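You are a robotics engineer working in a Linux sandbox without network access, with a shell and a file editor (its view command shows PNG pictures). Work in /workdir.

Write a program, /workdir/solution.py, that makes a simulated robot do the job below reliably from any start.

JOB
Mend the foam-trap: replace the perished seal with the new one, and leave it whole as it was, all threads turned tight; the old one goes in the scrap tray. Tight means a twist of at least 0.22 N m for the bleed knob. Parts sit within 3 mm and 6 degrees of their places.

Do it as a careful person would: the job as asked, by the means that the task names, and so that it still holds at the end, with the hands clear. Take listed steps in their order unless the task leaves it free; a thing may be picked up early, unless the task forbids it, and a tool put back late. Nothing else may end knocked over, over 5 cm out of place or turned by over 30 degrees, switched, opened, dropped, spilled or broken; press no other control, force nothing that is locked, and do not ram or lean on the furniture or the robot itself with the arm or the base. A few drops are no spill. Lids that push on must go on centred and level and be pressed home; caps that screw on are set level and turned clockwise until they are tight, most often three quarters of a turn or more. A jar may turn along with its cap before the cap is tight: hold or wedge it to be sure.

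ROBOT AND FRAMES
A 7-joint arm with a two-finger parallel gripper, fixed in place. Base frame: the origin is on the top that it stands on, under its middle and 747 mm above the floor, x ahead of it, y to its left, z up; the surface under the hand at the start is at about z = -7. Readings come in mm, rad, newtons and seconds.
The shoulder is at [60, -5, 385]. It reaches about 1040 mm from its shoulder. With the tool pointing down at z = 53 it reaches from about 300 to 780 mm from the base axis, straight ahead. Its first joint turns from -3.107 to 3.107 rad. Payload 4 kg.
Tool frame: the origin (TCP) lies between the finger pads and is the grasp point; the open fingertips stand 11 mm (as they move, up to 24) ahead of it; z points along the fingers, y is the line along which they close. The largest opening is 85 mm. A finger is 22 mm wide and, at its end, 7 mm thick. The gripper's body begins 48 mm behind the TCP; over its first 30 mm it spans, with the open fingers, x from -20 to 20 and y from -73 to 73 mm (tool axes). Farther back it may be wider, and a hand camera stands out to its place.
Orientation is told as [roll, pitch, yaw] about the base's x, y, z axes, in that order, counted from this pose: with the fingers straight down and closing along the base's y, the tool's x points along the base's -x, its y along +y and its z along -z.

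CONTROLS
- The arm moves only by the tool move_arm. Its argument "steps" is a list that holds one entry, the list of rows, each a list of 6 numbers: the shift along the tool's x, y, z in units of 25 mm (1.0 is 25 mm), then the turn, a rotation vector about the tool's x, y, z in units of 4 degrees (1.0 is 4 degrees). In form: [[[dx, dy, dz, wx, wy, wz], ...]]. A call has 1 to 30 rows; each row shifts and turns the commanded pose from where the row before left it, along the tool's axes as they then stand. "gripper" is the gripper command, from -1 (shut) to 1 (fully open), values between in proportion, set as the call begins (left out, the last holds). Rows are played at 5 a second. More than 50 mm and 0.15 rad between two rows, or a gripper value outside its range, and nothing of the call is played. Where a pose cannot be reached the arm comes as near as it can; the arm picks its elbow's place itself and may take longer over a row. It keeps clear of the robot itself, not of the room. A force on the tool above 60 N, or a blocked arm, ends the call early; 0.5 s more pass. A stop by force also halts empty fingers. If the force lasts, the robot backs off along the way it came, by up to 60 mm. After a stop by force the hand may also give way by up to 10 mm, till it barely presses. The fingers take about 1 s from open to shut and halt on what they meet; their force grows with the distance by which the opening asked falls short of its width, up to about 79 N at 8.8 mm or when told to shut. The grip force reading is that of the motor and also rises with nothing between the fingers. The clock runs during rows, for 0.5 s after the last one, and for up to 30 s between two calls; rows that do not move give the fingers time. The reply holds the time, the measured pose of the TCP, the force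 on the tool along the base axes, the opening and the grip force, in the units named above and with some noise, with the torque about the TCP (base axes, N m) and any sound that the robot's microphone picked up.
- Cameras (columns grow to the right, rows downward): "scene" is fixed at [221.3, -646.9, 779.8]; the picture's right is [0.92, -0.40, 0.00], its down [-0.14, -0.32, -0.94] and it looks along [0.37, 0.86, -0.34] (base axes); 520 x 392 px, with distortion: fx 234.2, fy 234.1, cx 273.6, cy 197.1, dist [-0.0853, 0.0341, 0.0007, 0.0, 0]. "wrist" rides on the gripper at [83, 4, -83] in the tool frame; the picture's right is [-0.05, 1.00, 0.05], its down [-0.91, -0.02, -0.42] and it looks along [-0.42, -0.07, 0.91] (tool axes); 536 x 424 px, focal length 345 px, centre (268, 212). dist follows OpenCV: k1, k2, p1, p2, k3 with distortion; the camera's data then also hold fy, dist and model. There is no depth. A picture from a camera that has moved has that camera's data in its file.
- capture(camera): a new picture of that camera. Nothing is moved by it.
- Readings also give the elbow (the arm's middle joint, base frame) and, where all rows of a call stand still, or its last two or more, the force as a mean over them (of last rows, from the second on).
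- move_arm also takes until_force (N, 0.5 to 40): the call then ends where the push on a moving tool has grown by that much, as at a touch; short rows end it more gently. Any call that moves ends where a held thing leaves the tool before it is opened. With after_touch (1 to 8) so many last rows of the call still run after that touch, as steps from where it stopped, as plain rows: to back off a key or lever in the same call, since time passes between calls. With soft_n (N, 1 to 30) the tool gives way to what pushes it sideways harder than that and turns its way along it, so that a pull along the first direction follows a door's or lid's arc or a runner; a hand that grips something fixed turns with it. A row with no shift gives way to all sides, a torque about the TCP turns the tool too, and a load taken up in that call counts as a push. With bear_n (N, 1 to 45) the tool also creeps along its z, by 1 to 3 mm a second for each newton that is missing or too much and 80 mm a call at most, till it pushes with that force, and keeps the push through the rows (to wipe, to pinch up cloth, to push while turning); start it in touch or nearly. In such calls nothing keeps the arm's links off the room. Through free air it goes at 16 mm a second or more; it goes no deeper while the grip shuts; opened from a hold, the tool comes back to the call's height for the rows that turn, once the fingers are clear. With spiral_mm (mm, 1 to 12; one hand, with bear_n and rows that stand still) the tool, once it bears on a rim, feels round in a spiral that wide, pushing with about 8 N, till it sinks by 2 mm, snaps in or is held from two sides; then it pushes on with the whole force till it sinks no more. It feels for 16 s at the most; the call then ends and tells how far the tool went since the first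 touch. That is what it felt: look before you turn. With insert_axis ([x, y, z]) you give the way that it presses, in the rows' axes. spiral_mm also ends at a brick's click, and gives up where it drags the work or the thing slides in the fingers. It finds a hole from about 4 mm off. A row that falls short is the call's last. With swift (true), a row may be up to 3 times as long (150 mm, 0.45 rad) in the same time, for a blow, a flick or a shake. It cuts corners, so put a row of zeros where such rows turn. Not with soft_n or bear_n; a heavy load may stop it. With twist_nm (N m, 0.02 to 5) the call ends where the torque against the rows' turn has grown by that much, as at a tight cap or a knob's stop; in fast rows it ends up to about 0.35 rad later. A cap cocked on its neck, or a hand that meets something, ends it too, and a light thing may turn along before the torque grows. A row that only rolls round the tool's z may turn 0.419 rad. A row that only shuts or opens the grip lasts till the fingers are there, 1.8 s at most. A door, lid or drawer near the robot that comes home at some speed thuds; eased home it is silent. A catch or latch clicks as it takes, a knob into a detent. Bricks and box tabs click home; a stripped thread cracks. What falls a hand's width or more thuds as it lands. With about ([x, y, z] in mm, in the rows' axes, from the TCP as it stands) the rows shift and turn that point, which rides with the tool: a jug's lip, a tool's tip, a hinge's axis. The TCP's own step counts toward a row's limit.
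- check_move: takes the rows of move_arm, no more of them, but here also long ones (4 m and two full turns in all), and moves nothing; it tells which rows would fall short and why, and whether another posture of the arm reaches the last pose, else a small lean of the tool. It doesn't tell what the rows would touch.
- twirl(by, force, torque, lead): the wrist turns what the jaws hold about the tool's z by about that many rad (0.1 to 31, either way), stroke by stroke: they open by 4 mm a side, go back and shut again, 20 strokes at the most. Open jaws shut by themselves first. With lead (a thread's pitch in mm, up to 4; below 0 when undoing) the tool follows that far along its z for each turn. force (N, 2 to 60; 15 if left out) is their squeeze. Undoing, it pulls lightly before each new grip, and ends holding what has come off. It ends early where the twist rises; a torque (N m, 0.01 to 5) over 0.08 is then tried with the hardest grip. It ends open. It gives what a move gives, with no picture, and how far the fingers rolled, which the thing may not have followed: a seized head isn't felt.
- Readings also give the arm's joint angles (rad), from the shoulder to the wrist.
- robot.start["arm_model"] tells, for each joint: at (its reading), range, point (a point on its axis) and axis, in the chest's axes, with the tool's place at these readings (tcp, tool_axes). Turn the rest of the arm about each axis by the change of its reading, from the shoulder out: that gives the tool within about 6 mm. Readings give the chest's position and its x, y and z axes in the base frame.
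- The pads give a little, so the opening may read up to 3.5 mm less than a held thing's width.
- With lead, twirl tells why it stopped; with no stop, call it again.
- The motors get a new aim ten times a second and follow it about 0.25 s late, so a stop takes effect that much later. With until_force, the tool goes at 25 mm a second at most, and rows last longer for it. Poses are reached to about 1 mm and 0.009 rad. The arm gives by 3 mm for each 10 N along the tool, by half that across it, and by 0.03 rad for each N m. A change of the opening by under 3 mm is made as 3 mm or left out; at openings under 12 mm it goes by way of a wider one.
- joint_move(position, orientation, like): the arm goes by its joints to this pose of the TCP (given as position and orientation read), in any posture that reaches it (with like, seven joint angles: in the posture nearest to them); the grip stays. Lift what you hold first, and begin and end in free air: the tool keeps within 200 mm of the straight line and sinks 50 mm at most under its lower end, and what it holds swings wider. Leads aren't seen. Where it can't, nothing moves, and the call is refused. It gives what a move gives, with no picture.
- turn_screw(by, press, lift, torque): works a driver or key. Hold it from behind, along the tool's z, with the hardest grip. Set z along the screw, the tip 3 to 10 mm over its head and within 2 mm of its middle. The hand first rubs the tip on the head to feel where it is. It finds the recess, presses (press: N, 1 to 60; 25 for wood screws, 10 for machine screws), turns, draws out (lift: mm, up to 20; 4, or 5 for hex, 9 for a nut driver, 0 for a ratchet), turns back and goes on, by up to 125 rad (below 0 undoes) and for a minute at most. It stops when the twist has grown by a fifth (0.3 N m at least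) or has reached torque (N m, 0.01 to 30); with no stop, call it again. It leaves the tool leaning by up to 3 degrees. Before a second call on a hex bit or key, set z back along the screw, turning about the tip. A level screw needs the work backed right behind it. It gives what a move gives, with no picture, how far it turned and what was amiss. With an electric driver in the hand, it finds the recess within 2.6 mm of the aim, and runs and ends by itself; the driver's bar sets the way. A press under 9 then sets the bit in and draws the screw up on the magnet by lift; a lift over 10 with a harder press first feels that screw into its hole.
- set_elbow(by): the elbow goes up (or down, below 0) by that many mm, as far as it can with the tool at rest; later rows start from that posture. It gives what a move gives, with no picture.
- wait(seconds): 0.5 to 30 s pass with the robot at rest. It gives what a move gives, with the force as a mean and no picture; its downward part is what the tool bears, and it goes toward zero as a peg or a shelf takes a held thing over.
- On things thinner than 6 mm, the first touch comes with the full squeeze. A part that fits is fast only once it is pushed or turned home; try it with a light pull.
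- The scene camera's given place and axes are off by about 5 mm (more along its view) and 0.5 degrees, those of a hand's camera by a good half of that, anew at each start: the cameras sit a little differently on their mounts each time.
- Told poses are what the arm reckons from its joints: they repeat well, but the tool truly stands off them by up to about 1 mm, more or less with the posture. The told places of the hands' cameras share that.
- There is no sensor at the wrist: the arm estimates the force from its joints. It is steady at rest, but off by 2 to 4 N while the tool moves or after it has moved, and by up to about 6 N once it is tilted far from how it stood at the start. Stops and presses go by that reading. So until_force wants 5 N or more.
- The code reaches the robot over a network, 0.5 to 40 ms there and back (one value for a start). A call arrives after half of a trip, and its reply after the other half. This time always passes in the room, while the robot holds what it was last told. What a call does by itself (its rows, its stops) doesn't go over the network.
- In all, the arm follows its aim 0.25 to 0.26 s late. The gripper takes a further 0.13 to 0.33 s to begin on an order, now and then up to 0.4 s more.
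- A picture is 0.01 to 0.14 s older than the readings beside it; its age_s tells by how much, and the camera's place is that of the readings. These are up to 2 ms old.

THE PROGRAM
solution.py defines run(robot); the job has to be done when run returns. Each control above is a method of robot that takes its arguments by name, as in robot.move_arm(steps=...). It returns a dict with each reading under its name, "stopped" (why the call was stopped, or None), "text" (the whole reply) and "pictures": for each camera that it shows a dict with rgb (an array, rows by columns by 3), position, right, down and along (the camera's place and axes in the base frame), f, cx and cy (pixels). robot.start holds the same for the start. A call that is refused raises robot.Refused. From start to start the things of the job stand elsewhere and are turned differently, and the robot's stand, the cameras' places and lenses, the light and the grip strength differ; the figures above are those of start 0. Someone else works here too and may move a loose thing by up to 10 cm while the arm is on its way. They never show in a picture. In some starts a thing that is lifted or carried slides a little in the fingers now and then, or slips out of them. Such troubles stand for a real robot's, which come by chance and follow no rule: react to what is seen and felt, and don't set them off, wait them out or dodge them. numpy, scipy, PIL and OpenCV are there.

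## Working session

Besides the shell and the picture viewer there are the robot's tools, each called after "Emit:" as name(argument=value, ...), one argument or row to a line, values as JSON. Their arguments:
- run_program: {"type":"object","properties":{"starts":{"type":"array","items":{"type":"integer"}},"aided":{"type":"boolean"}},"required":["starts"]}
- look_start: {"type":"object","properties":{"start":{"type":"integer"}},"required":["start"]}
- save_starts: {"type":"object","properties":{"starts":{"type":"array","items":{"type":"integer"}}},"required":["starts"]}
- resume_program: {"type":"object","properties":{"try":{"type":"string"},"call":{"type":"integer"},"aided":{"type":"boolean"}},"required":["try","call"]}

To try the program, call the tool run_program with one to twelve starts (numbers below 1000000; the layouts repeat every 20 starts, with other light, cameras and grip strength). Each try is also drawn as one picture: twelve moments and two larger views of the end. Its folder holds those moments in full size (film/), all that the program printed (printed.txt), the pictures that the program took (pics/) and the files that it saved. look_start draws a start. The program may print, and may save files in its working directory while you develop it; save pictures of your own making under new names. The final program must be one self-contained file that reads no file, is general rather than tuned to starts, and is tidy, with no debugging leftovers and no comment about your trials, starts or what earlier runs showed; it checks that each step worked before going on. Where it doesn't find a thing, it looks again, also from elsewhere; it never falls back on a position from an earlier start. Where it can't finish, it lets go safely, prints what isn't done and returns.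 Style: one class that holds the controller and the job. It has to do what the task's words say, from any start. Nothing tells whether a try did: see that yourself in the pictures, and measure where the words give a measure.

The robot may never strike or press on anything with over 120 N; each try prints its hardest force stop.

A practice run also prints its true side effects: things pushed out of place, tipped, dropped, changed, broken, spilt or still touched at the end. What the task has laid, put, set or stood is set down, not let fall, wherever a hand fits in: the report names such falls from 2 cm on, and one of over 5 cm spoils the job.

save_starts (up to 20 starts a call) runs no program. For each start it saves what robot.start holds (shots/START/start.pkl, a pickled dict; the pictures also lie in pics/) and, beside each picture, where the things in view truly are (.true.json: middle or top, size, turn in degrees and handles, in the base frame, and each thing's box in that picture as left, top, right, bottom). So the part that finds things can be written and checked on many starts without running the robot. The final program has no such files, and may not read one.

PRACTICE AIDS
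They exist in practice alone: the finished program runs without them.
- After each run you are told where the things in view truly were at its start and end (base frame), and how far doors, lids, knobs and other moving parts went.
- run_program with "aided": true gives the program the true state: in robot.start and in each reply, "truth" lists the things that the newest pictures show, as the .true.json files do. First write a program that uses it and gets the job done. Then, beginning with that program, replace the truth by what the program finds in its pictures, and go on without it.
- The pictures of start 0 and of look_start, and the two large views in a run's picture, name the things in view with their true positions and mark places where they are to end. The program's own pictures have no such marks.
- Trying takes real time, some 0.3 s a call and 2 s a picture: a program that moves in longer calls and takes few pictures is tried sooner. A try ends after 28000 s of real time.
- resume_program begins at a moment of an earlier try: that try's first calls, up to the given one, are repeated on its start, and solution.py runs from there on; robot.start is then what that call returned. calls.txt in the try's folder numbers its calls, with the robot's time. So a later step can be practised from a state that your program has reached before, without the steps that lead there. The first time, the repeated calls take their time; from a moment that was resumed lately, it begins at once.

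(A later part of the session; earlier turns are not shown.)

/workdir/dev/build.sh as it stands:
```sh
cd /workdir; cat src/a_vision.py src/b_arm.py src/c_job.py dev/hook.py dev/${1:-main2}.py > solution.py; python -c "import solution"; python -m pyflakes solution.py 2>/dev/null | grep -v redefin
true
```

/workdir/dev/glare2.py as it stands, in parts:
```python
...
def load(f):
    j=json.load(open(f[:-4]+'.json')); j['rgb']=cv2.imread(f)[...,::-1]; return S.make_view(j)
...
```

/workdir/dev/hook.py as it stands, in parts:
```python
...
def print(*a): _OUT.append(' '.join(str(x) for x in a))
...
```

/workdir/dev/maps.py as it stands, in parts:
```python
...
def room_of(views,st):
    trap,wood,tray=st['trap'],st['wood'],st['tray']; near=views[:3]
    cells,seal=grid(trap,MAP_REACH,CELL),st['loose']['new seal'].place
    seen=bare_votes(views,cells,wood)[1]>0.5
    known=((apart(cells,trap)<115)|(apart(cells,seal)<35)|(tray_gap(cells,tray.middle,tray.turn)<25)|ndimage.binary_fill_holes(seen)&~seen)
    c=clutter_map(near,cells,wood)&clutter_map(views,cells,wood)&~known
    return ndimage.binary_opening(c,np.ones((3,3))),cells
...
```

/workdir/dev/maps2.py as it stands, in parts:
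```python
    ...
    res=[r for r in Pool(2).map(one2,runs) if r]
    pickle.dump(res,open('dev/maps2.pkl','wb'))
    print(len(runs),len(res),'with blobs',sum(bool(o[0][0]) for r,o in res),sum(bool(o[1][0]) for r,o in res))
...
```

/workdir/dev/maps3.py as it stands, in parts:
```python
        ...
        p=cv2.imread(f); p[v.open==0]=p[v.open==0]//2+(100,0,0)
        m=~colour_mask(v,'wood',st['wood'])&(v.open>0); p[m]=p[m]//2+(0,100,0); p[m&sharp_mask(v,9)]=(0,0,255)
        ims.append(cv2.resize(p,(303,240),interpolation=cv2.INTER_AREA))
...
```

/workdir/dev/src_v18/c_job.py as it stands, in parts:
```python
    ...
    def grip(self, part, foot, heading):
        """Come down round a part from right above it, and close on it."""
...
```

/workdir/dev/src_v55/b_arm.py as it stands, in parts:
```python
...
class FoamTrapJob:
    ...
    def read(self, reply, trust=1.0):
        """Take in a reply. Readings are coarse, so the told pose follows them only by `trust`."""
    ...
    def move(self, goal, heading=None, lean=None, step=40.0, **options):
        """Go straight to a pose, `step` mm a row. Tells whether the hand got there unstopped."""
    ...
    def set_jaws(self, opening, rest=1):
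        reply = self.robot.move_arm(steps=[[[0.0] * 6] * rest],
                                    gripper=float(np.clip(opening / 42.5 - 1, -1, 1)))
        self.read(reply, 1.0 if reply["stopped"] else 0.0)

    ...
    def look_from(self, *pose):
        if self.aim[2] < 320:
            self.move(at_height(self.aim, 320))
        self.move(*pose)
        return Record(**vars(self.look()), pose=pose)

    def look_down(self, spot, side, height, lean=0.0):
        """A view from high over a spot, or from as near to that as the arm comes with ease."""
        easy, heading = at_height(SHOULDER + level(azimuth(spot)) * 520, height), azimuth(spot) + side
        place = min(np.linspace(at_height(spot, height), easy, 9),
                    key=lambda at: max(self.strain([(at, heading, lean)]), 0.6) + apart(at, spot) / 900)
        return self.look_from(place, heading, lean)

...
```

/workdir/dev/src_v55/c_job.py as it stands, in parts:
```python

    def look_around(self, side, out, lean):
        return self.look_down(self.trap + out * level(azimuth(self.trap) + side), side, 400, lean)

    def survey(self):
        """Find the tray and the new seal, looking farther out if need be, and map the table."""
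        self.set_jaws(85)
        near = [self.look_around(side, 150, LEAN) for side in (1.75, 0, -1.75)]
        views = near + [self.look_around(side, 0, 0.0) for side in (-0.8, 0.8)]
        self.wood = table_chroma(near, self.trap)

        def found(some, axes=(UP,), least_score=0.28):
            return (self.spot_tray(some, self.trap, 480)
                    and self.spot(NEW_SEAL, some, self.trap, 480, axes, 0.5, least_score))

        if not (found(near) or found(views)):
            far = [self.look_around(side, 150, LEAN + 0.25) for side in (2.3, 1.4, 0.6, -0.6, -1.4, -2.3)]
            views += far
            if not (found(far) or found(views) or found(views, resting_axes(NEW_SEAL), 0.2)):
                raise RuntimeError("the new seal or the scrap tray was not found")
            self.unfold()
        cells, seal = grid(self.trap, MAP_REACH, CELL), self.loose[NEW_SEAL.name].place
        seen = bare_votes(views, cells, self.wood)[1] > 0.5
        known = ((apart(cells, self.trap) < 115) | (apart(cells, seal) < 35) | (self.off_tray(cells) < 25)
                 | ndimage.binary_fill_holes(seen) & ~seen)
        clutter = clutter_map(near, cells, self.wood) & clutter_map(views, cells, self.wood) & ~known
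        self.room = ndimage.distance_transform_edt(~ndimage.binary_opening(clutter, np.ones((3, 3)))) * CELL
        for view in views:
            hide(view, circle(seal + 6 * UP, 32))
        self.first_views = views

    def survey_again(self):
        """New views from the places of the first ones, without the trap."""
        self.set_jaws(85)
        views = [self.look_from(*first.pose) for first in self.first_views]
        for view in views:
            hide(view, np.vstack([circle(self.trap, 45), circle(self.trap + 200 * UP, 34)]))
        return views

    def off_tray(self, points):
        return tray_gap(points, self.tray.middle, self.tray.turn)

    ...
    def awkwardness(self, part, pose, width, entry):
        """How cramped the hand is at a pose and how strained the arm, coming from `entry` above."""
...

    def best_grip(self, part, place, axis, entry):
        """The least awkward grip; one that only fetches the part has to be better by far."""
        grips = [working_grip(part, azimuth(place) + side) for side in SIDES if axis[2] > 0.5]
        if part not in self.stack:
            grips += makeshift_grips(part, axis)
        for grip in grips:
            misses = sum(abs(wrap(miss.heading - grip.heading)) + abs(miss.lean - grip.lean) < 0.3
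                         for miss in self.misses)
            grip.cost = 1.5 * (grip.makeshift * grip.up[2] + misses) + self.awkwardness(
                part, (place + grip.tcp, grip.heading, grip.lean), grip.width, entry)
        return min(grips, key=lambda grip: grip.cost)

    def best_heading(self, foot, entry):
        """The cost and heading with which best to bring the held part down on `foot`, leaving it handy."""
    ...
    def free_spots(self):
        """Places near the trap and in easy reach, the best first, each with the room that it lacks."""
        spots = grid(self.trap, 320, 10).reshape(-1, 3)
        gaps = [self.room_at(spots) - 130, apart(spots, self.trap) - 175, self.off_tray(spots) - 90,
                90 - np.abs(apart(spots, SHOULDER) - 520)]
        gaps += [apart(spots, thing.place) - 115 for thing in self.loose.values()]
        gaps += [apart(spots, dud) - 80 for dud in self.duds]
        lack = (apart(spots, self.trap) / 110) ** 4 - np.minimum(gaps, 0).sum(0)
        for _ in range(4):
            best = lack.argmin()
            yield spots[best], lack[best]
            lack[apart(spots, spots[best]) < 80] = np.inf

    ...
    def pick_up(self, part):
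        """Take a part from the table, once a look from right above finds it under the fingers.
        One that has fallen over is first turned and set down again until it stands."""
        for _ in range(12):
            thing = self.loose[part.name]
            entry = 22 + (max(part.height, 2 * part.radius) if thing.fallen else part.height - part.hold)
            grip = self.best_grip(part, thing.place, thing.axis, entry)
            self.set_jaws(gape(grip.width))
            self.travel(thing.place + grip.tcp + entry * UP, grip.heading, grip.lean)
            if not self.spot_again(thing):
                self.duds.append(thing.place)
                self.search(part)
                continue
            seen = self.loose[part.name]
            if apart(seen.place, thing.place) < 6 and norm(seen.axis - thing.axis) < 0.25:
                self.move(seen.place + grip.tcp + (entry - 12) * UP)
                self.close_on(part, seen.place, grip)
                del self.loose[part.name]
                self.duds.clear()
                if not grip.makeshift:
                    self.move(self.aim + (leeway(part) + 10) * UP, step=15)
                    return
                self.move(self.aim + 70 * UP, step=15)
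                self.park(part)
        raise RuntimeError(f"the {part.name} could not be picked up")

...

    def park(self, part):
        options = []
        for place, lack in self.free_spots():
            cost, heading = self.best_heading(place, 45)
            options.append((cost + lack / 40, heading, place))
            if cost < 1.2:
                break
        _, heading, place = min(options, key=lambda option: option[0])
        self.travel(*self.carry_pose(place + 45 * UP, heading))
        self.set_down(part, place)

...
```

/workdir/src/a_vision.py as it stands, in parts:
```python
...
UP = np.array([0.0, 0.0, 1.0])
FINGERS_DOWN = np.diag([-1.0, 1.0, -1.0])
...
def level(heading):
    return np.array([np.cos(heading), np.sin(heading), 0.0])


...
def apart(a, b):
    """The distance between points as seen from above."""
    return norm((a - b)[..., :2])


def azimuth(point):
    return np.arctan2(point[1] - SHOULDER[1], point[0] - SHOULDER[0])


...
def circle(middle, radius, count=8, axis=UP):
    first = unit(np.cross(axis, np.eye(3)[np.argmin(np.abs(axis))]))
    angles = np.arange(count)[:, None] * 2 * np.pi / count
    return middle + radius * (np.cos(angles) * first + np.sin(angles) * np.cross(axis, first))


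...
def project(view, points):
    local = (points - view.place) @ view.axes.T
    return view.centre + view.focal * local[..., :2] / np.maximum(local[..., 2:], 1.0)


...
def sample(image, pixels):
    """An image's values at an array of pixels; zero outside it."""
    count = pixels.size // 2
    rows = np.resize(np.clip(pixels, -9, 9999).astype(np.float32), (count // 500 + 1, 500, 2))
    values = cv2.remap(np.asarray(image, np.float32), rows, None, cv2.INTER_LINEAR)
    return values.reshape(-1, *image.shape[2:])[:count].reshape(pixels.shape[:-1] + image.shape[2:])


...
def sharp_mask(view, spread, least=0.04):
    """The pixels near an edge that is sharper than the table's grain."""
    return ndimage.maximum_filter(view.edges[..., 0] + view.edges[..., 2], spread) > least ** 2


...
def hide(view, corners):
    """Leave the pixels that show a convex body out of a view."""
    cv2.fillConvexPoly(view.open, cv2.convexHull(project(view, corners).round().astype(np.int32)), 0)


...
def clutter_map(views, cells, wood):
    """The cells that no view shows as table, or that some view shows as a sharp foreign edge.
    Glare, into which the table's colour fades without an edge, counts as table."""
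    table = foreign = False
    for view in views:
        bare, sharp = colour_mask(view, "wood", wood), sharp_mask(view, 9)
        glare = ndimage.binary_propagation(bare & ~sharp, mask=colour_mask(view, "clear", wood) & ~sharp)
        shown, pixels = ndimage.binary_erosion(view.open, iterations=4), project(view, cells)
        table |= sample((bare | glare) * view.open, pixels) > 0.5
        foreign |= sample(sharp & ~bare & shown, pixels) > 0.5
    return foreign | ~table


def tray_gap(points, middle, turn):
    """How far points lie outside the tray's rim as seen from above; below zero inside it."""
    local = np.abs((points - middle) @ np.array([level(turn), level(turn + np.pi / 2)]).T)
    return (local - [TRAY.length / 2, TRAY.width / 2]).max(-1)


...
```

View /workdir/dev/t2.png

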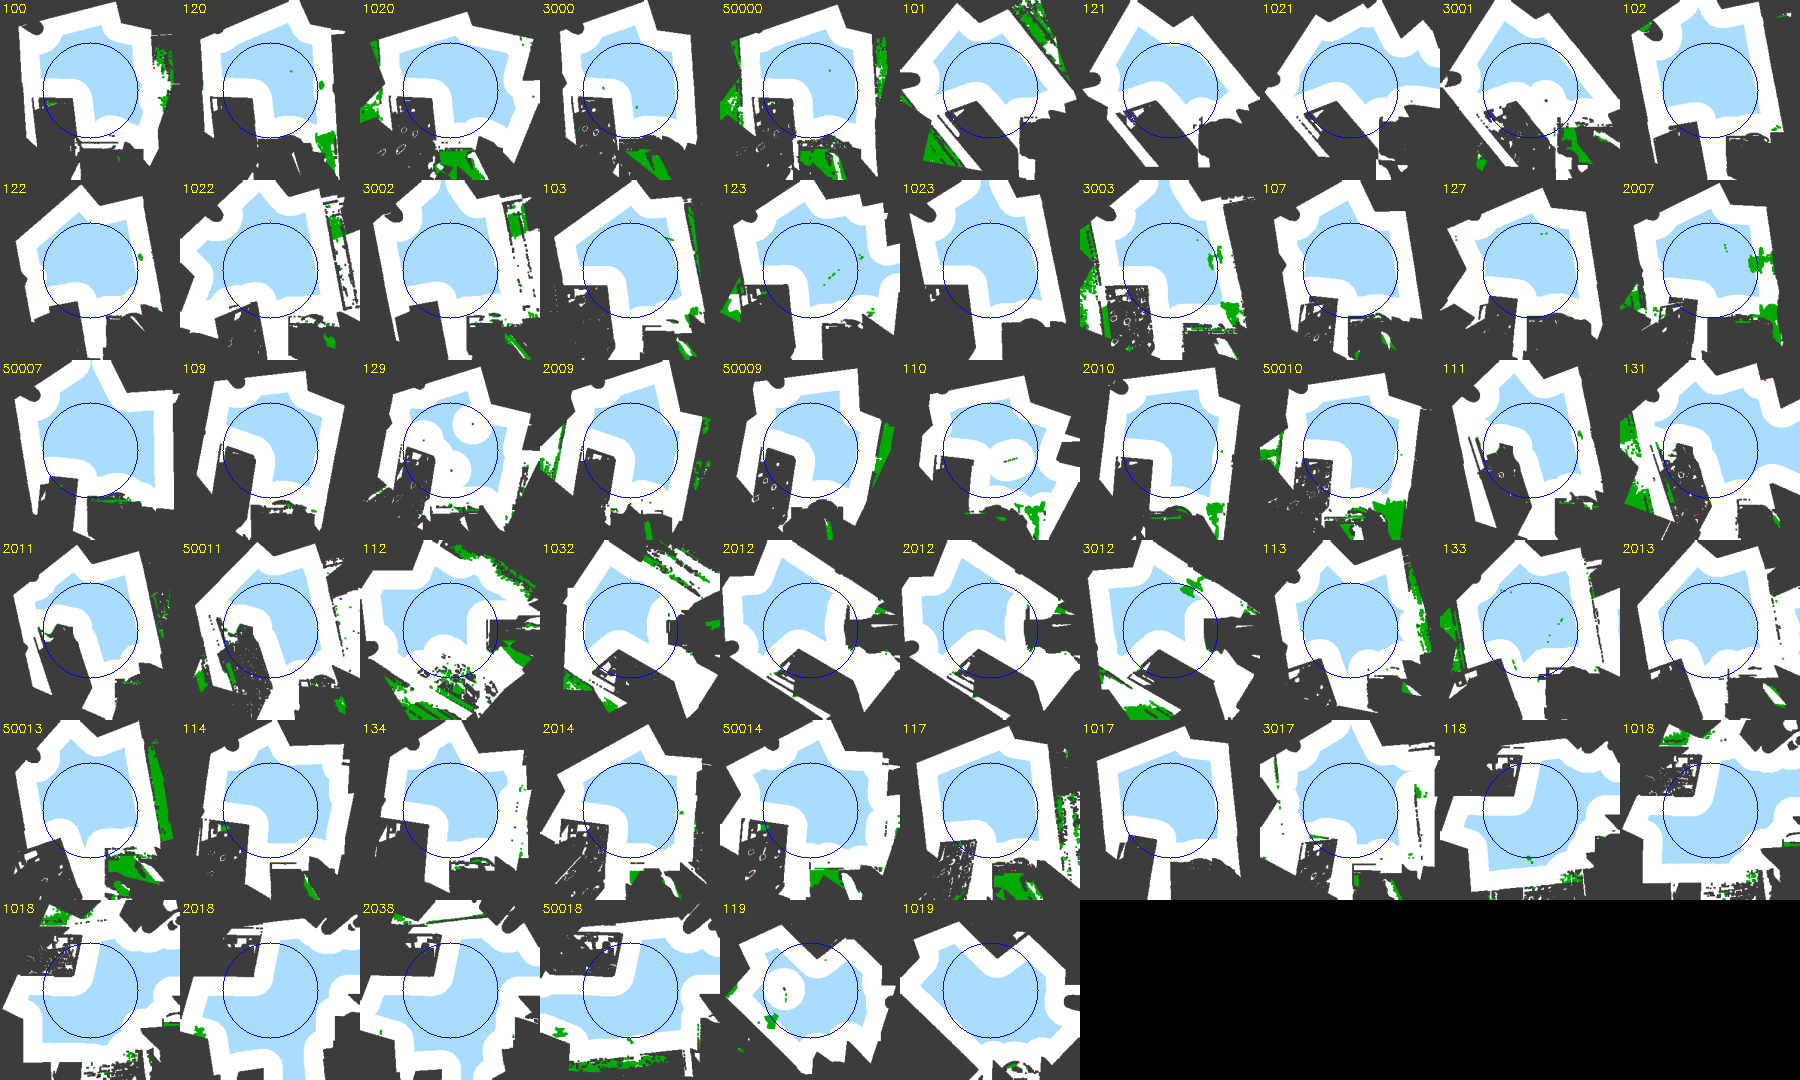

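```bash
cd /workdir && sed -i 's/p\[m&sharp_mask(v,9)\]=(0,0,255)/p[m\&sharp_mask(v,9)]=(0,0,255); p[~m\&sharp_mask(v,5,0.08)\&(v.open>0)]=(255,0,255)/' dev/maps3.py && python dev/maps3.py 028_start112 043_start1018 033_start131 043_start2018 033_start129
```

```text
028_start112 [ 80.7   6.4 -85.2] [0.21 0.35]
043_start1018 [ 81.2   4.5 -80.6] [0.34 0.39]
033_start131 [ 77.1  -1.9 -82. ] [0.43 0.32]
043_start2018 [ 81.2   0.8 -80.6] [0.29 0.9 ]
033_start129 [ 74.8  -5.2 -81.2] [0.39 0.23]
```

View /workdir/dev/t2.png

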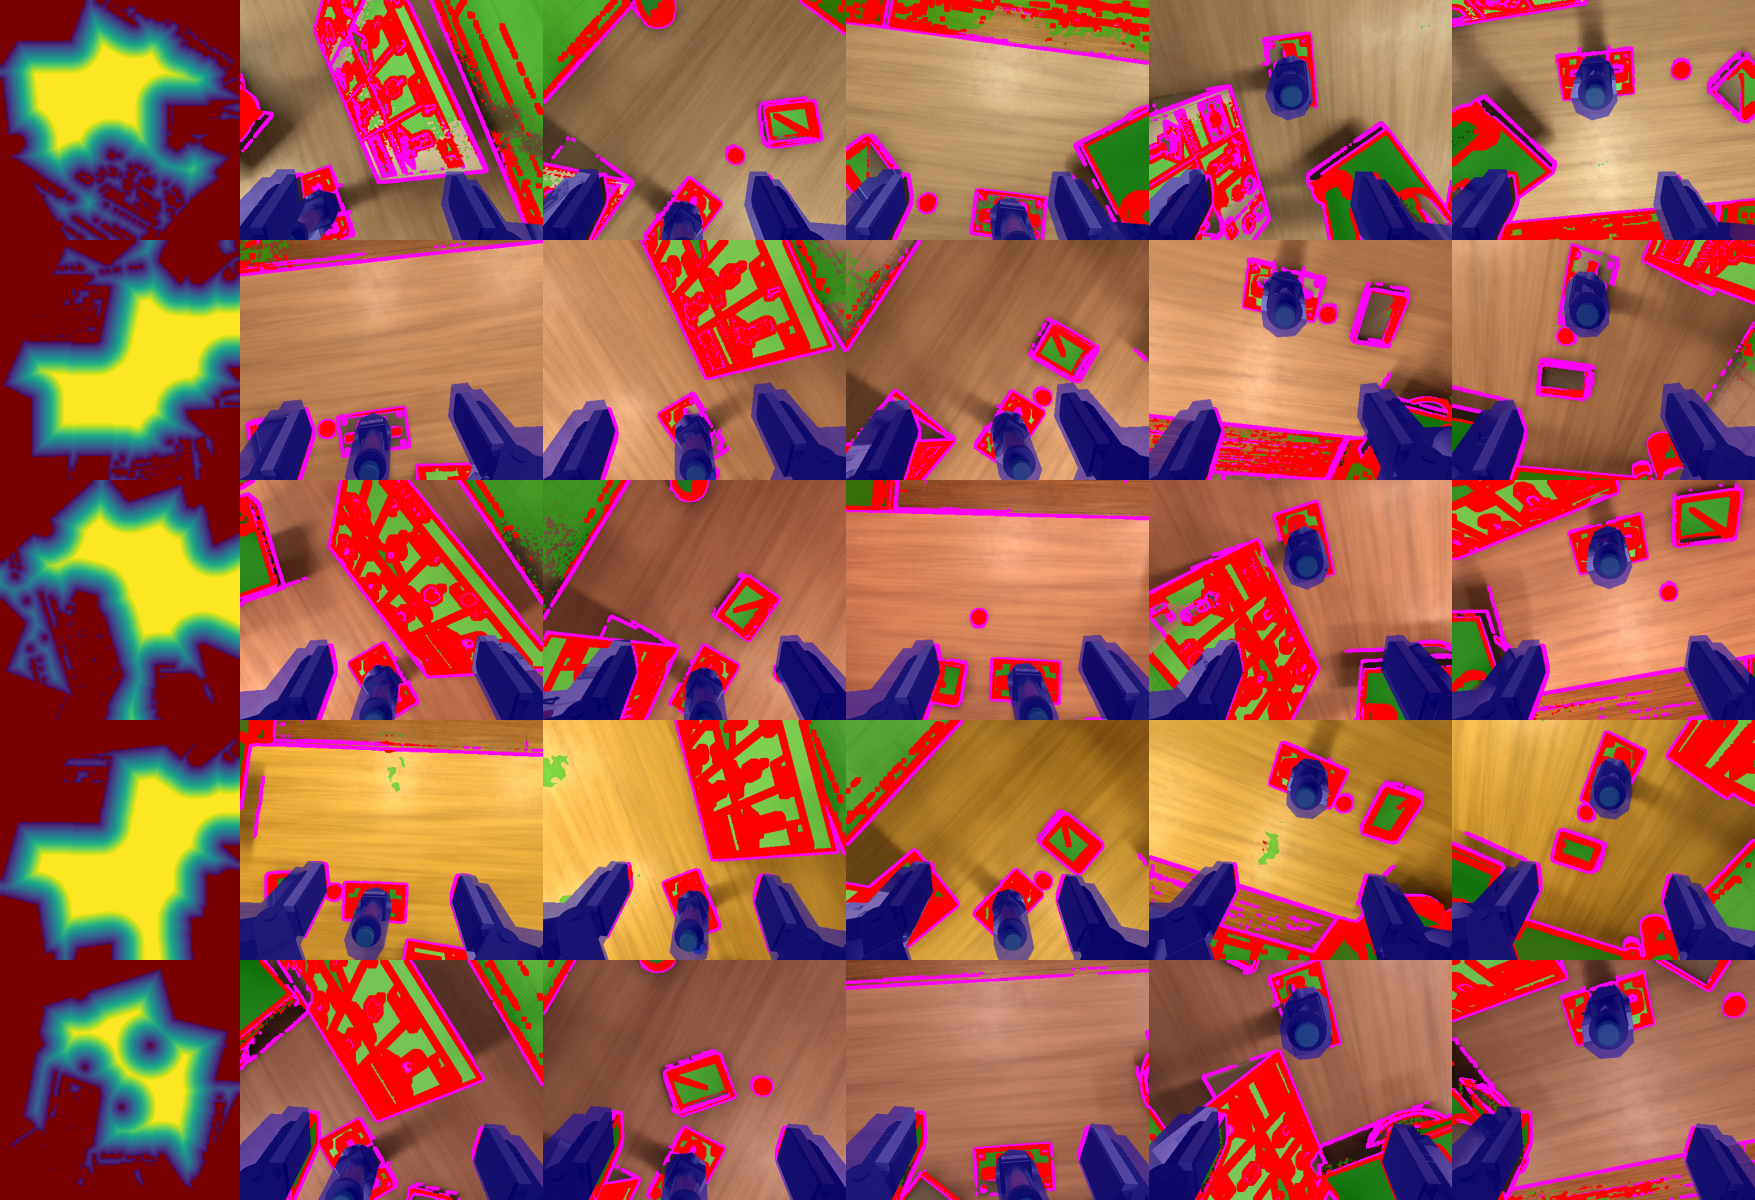

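```bash
cd /workdir && python - <<'E'
def edit(p,pairs):
    s=open(p).read()
    for o,n in pairs:
        assert s.count(o)==1,o
        s=s.replace(o,n)
    open(p,'w').write(s)
edit('src/a_vision.py',[
('''    """The cells that no view shows as table, or that some view shows as a sharp foreign edge.
    Glare, into which the table's colour fades without an edge, counts as table."""
''','''    """The cells that no view shows as table, or in which some view shows an edge that is very sharp
    or of a foreign colour. Glare, into which the table's colour fades smoothly, counts as table."""
'''),
('''        shown, pixels = ndimage.binary_erosion(view.open, iterations=4), project(view, cells)
        table |= sample((bare | glare) * view.open, pixels) > 0.5
        foreign |= sample(sharp & ~bare & shown, pixels) > 0.5
''','''        shown, pixels = ndimage.minimum_filter(view.open, 19), project(view, cells)
        table |= sample((bare | glare) * view.open, pixels) > 0.5
        foreign |= sample((sharp & ~bare | sharp_mask(view, 7, 0.08)) * shown, pixels) > 0.5
''')])
edit('src/c_job.py',[
('''    def look_around(self, side, out, lean):
        return self.look_down(self.trap + out * level(azimuth(self.trap) + side), side, 400, lean)
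''','''    def without_trap(self, view):
        hide(view, np.vstack([circle(self.trap, 45), circle(self.trap + 200 * UP, 34)]))
        return view

    def look_around(self, side, out, lean):
        spot = self.trap + out * level(azimuth(self.trap) + side)
        return self.without_trap(self.look_down(spot, side, 400, lean))
'''),
('''(apart(cells, seal) < 35) | (self.off_tray(cells) < 25)''','''(apart(cells, seal) < 42) | (self.off_tray(cells) < 35)'''),
('''        """New views from the places of the first ones, without the trap."""
        self.set_jaws(85)
        views = [self.look_from(*first.pose) for first in self.first_views]
        for view in views:
            hide(view, np.vstack([circle(self.trap, 45), circle(self.trap + 200 * UP, 34)]))
        return views
''','''        """New views from the places of the first ones."""
        self.set_jaws(85)
        return [self.without_trap(self.look_from(*first.pose)) for first in self.first_views]
''')])
edit('dev/maps.py',[('<35)|(tray_gap(cells,tray.middle,tray.turn)<25)','<42)|(tray_gap(cells,tray.middle,tray.turn)<35)')])
E
cat src/a_vision.py src/b_arm.py src/c_job.py > solution.py; timeout 250 python dev/maps.py | cut -c1-30,60-400 | sed -E 's/^([^ ]+) .*->/\1/'; timeout 300 python dev/maps2.py; cat > dev/maps4.py <<'E'
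import pickle,cv2,numpy as np,sys
sys.path.insert(0,'/workdir')
old=dict(pickle.load(open('dev/maps2_old.pkl','rb'))); new=dict(pickle.load(open('dev/maps2.pkl','rb')))
ims=[]
for r in sorted(new,key=lambda r:int(r.split('start')[1])%20):
    a,b=old.get(r,new[r])[1][2]==0,new[r][1][2]==0
    im=np.full(a.shape+(3,),255,np.uint8); im[a&b]=(60,60,60); im[a&~b]=(0,170,0); im[b&~a]=(0,0,255); im[(new[r][1][2]>130)&~a]=(255,220,170)
    im=cv2.resize(im[::-1,::-1],(180,180),interpolation=cv2.INTER_AREA); cv2.circle(im,(90,90),48,(255,0,0),1); cv2.putText(im,r[14:],(2,12),0,0.4,(0,255,255),1); ims.append(im)
ims+=[ims[0]*0]*(-len(ims)%10)
cv2.imwrite('dev/t2.png',np.vstack([np.hstack(ims[i:i+10]) for i in range(0,len(ims),10)]))
E
python dev/maps4.py
```

```text
20
runs/034_start132 ([(9, 134, 1 ([(9, 134, 104), (14, 115, 146), (47, 115, 200), (18, 188, 187)], 55)
runs/040_start172 ([(29, 115, > ([], 375)
runs/040_start392 ([(165, 334, 62)], 365)
runs/041_start172 ([(20, 115, > ([], 376)
runs/041_start221 ([(44, 115, 
runs/041_start298 ([], 524)
runs/054_start17 ([(9, 116, 30
runs/054_start2012 ([(19, 116,
runs/054_start3 ([], 276)
runs/054_start6 ([(112, 332, 8], 738)
runs/057_start50011 ([], 264)
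{'name': 'scrap tray', 'top': [594.0, 191.0, -3.0], 'size': [120.0, 90.0], 'yaw': 63.0}
84 56 with blobs 25 9
runs/027_start103 4 100 -> ([(24, 348, 68)], 284)
runs/028_start118 1 521 -> ([(55, 389, 73)], 521)
runs/028_start120 4 141 -> ([(90, 176, 92), (59, 181, 284)], 198)
runs/028_start123 1 272 -> ([(18, 340, 60)], 272)
runs/033_start129 3 81 -> ([(28, 116, 112), (53, 154, 87), (54, 201, 215)], 81)
runs/043_start2018 4 307 -> ([(165, 375, 87)], 520)
runs/043_start2038 1 522 -> ([(28, 374, 85)], 522)
runs/055_start3001 2 211 -> ([(18, 116, 130), (23, 118, 249)], 211)
runs/056_start50018 2 430 -> ([(197, 374, 63)], 518)
```

View /workdir/dev/t2.png

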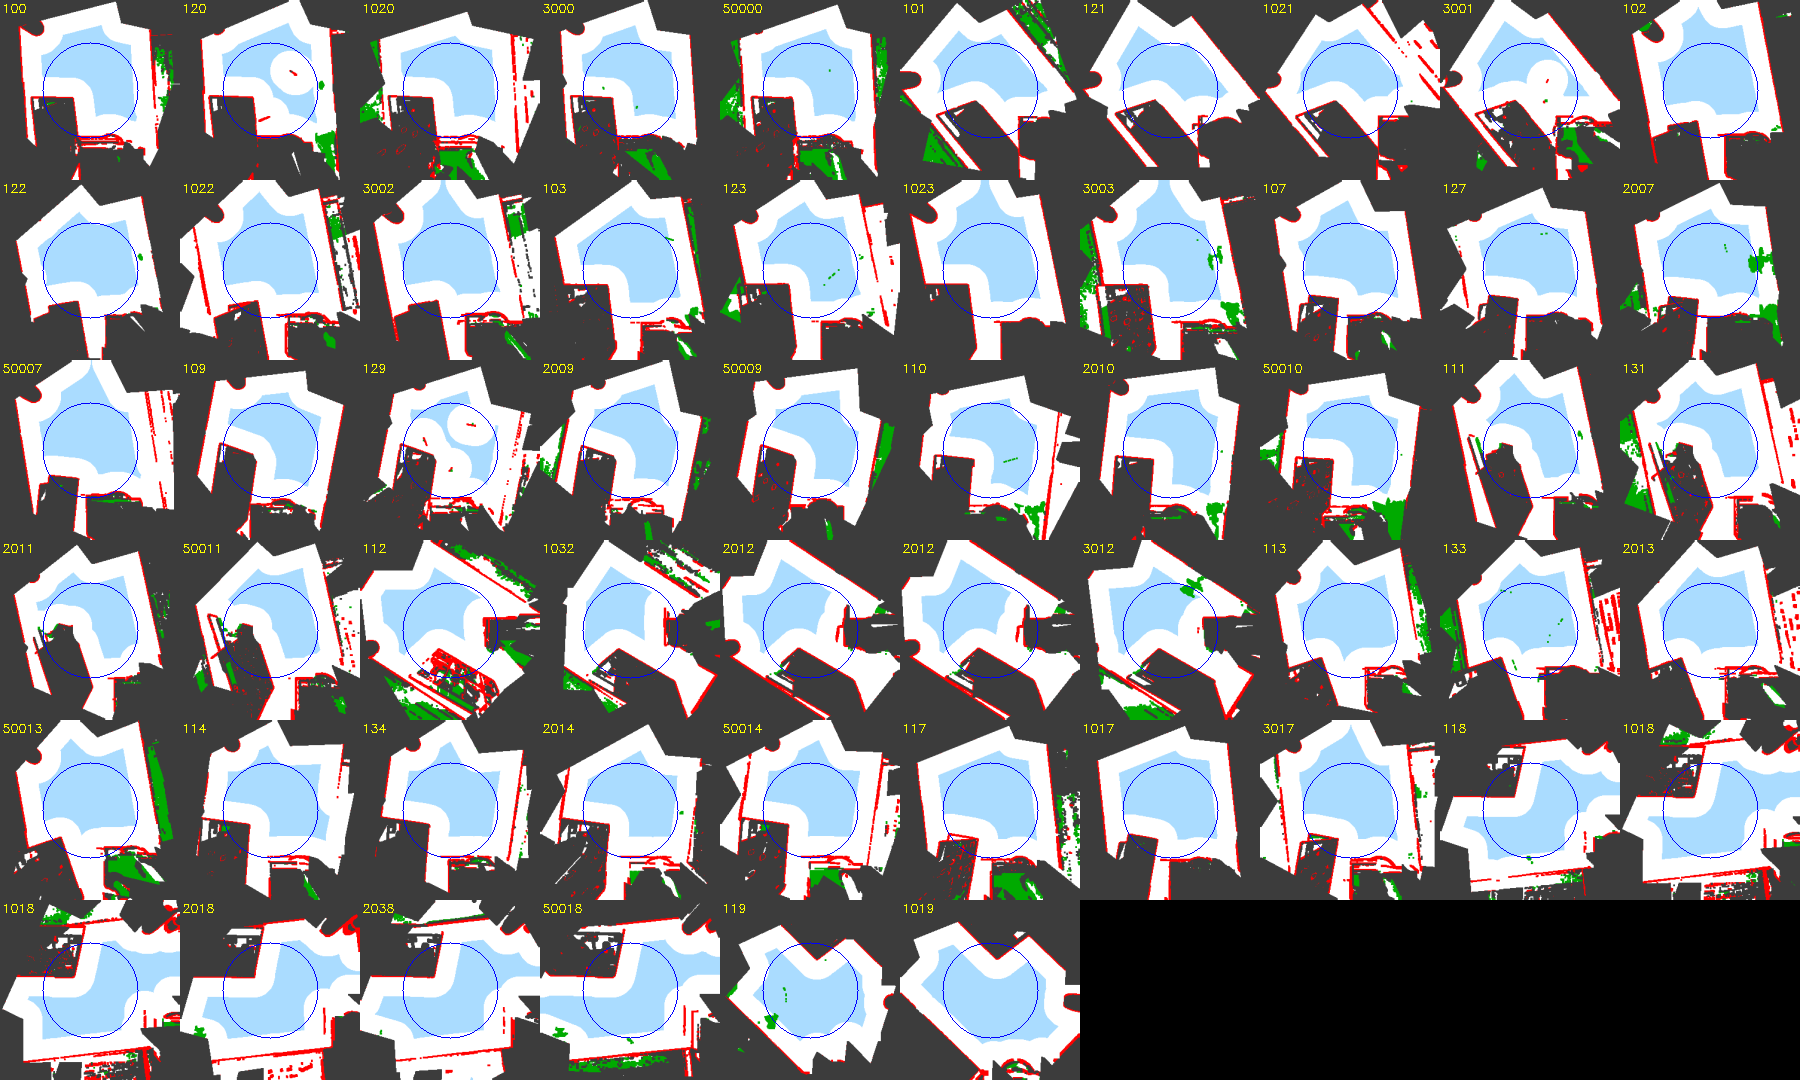

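```bash
cd /workdir && python dev/maps3.py 028_start120 055_start3001 033_start129; python - <<'E'
import sys,glob,pickle,numpy as np
sys.path.insert(0,'/workdir'); from solution import *
T=[]
for f in glob.glob('/workdir/shots/*/start.pkl'):
    s=pickle.load(open(f,'rb')); A=Rotation.from_euler('xyz',s['orientation']).as_matrix()@FINGERS_DOWN
    T.append((np.array(s['pictures']['wrist']['position'])-s['position'])@A)
print(np.mean(T,0),np.std(T,0),np.min(T,0),np.max(T,0))
E
```

```text
028_start120 [ 76.9   1.8 -81.5] [0.34 0.54]
055_start3001 [ 82.2  -4.3 -78.1] [0.38 0.16]
033_start129 [ 74.8  -5.2 -81.2] [0.39 0.23]
[ 79.87612102   0.25185566 -82.41946264] [2.64808244 3.62293032 1.81017649] [ 74.9         -5.6        -86.13422624] [ 85.1992296   6.3435871 -78.8974422]
```

Emit:
save_starts(
  starts=[120,129,3001],
)

```text
shots/120: start.pkl, pics/000_scene.true.json, pics/000_wrist.true.json
shots/129: start.pkl, pics/000_scene.true.json, pics/000_wrist.true.json
shots/3001: start.pkl, pics/000_scene.true.json, pics/000_wrist.true.json
```

View /workdir/dev/t2.png

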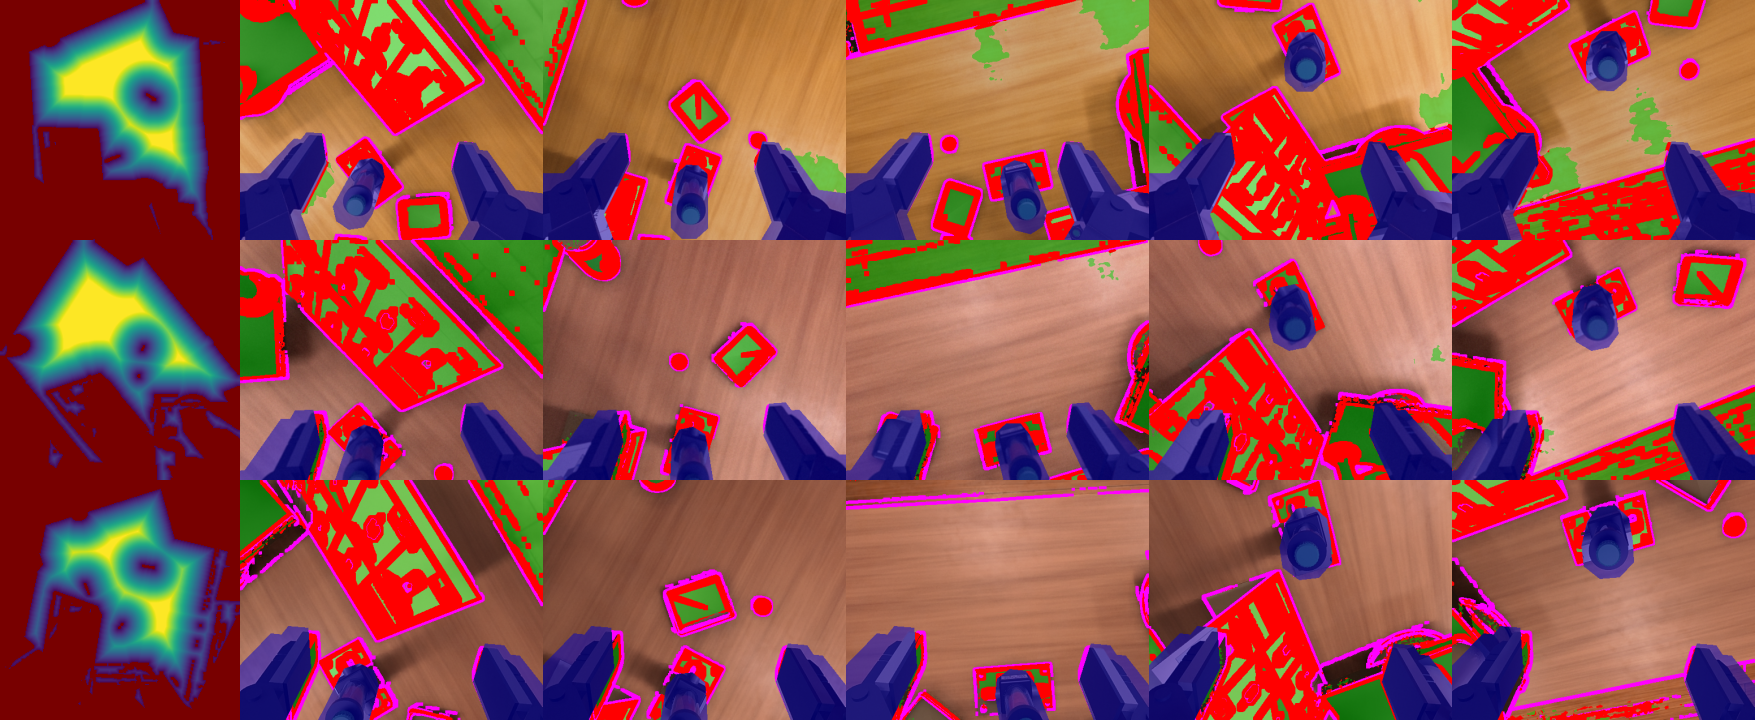

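```bash
cd /workdir && python - <<'E'
def edit(p,pairs):
    s=open(p).read()
    for o,n in pairs:
        assert s.count(o)==1,o
        s=s.replace(o,n)
    open(p,'w').write(s)
edit('src/c_job.py',[
('''    def best_grip(self, part, place, axis, entry):
        """The least awkward grip; one that only fetches the part has to be better by far."""
''','''    def best_grip(self, part, place, axis, entry, fetches=0):
        """The least awkward grip. One that only fetches the part has to be better by far, and
        the more so the more often it has been fetched."""
'''),
('''            grip.cost = 1.5 * (grip.makeshift * grip.up[2] + misses) + self.awkwardness(
''','''            grip.cost = 1.5 * (grip.makeshift * grip.up[2] * (1 + fetches) + misses) + self.awkwardness(
'''),
('''        gaps += [apart(spots, thing.place) - 115 for thing in self.loose.values()]
''','''        gaps += [2 * (apart(spots, thing.place) - 115) for thing in self.loose.values()]
'''),
('''        for _ in range(12):
            thing = self.loose[part.name]
''','''        fetches = 0
        for _ in range(12):
            thing = self.loose[part.name]
'''),
('''            grip = self.best_grip(part, thing.place, thing.axis, entry)
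''','''            grip = self.best_grip(part, thing.place, thing.axis, entry, fetches)
'''),
('''                self.move(self.aim + 70 * UP, step=15)
                self.park(part)
''','''                fetches += grip.up[2]
                self.move(self.aim + 70 * UP, step=15)
                self.park(part)
'''),
('''    def park(self, part):
        options = []
        for place, lack in self.free_spots():
            cost, heading = self.best_heading(place, 45)
''','''    def park(self, part):
        """Set the held part down on a free place from which it can be taken again."""
        options = []
        for place, lack in self.free_spots():
            cost, heading = self.best_heading(place, 45)
            if self.held.makeshift:
                cost += self.best_grip(part, place, UP, 45).cost
''')])
E
sh dev/build.sh main2; cat dev/main4.py dev/main5.py; cat dev/mast.py
```

```text
def _main(job):
    rng = np.random.default_rng(int(abs(job.position).sum() * 1000) + _SEED)
    job.find_trap(); job.calibrate(); job.survey()
    todo, travel = [], job.travel
    def dropping(*pose):
        if job.held and todo:
            todo.pop()
            path, last = [], (job.aim, job.heading, job.lean)
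            for c in job.route(*pose):
                c = (c[0], job.unwound(c[0], c[1]), c[2]); path += stages(last, c, 40.0); last = c
            k = int(len(path) * rng.uniform(0.25, 0.75))
            for p in path[:k + 1]: job.move(*p)
            print('DROP', job.held.part.name, 'at call', _SPY.n, 'foot %.0f over table, %.0f from trap' % (job.held_height(), apart(job.held_foot(), job.trap)))
            job.move(job.aim + 80 * unit(at_height(pose[0] - job.aim, 0)) + 20 * UP, gripper=0.8)
        travel(*pose)
    job.travel = dropping
    for part, put in [(p, job.park) for p in (KNOB, PLATE, TUBE, FLOAT)] + [(OLD_SEAL, job.scrap), (NEW_SEAL, job.fit)]:
        todo[:] = [1]
        try:
            job.transfer(part, put); print('OK', part.name, _SPY.n)
        except RuntimeError as e:
            print('FAILED', e, _SPY.n, _true([part])); job.withdraw(); t = _SPY.truth[part.name.replace('new ', '')]
            job.loose[part.name] = Record(part=part, place=at_height(t['centre'], job.trap[2]), axis=UP, fallen=True)
_SEED = 0
def _main(job):
    rng = np.random.default_rng(int(abs(job.position).sum() * 1000) + _SEED)
    todo, travel, transfer, count = [], job.travel, job.transfer, [0]
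    which = [rng.integers(0, 5)] + list(rng.choice(np.arange(5, 10), 3, replace=False))
    def dropping(*pose):
        if job.held and todo and not job.held.makeshift:
            todo.pop()
            path, last = [], (job.aim, job.heading, job.lean)
            for c in job.route(*pose):
                c = (c[0], job.unwound(c[0], c[1]), c[2]); path += stages(last, c, 40.0); last = c
            k = int(len(path) * rng.uniform(0.1, 0.75))
            for p in path[:k + 1]: job.move(*p)
            print('DROP', job.held.part.name, 'at call', _SPY.n, 'foot %.0f over table, %.0f from trap' % (job.held_height(), apart(job.held_foot(), job.trap)))
            job.move(job.aim + 50 * unit(at_height(pose[0] - job.aim, 0)) + 30 * UP, gripper=0.8)
        travel(*pose)
    def tr(part, put):
        todo[:] = [1] * (count[0] in which); count[0] += 1; had = bool(todo)
        try:
            transfer(part, put)
            if had: print('OK', part.name, _SPY.n)
        except RuntimeError as e:
            print('FAILED', e, _SPY.n, _true([part])); raise
    job.travel, job.transfer = dropping, tr
    job.mend()
_SEED = 1
import re,glob,numpy as np,sys,pickle
M=np.array([-55,160.])
for d in sorted(glob.glob('runs/%s_*'%sys.argv[1])):
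    out=[]; notes=[]
    for l in open(d+'/trace.txt'):
        m=re.match(r'\s+#(\d+) (\w+) .* q (\[.*?\])',l)
        if m:
            q=eval(m[3]); e=np.array([60,0])+421*np.sin(q[1])*np.array([np.cos(q[0]),np.sin(q[0])])
            dd=np.linalg.norm(e-M)
            if dd<125: out.append('%s%s:%d'%(m[1],m[2][0],dd))
            for w in ('blocked','out of reach','joint_move','too hard'):
                if w in l: notes.append(m[1]+' '+w)
    T=pickle.load(open(d+'/log.pkl','rb'))[-1]['truth']
    print(d,' '.join(out),notes); print('    ',{k:(v.get('centre'),v.get('tilt')) for k,v in T.items() if 'seal' in k}, 'max tilt', max(v.get('tilt',0) for k,v in T.items() if k in('float','sight tube','top plate','bleed knob','seal')))
```

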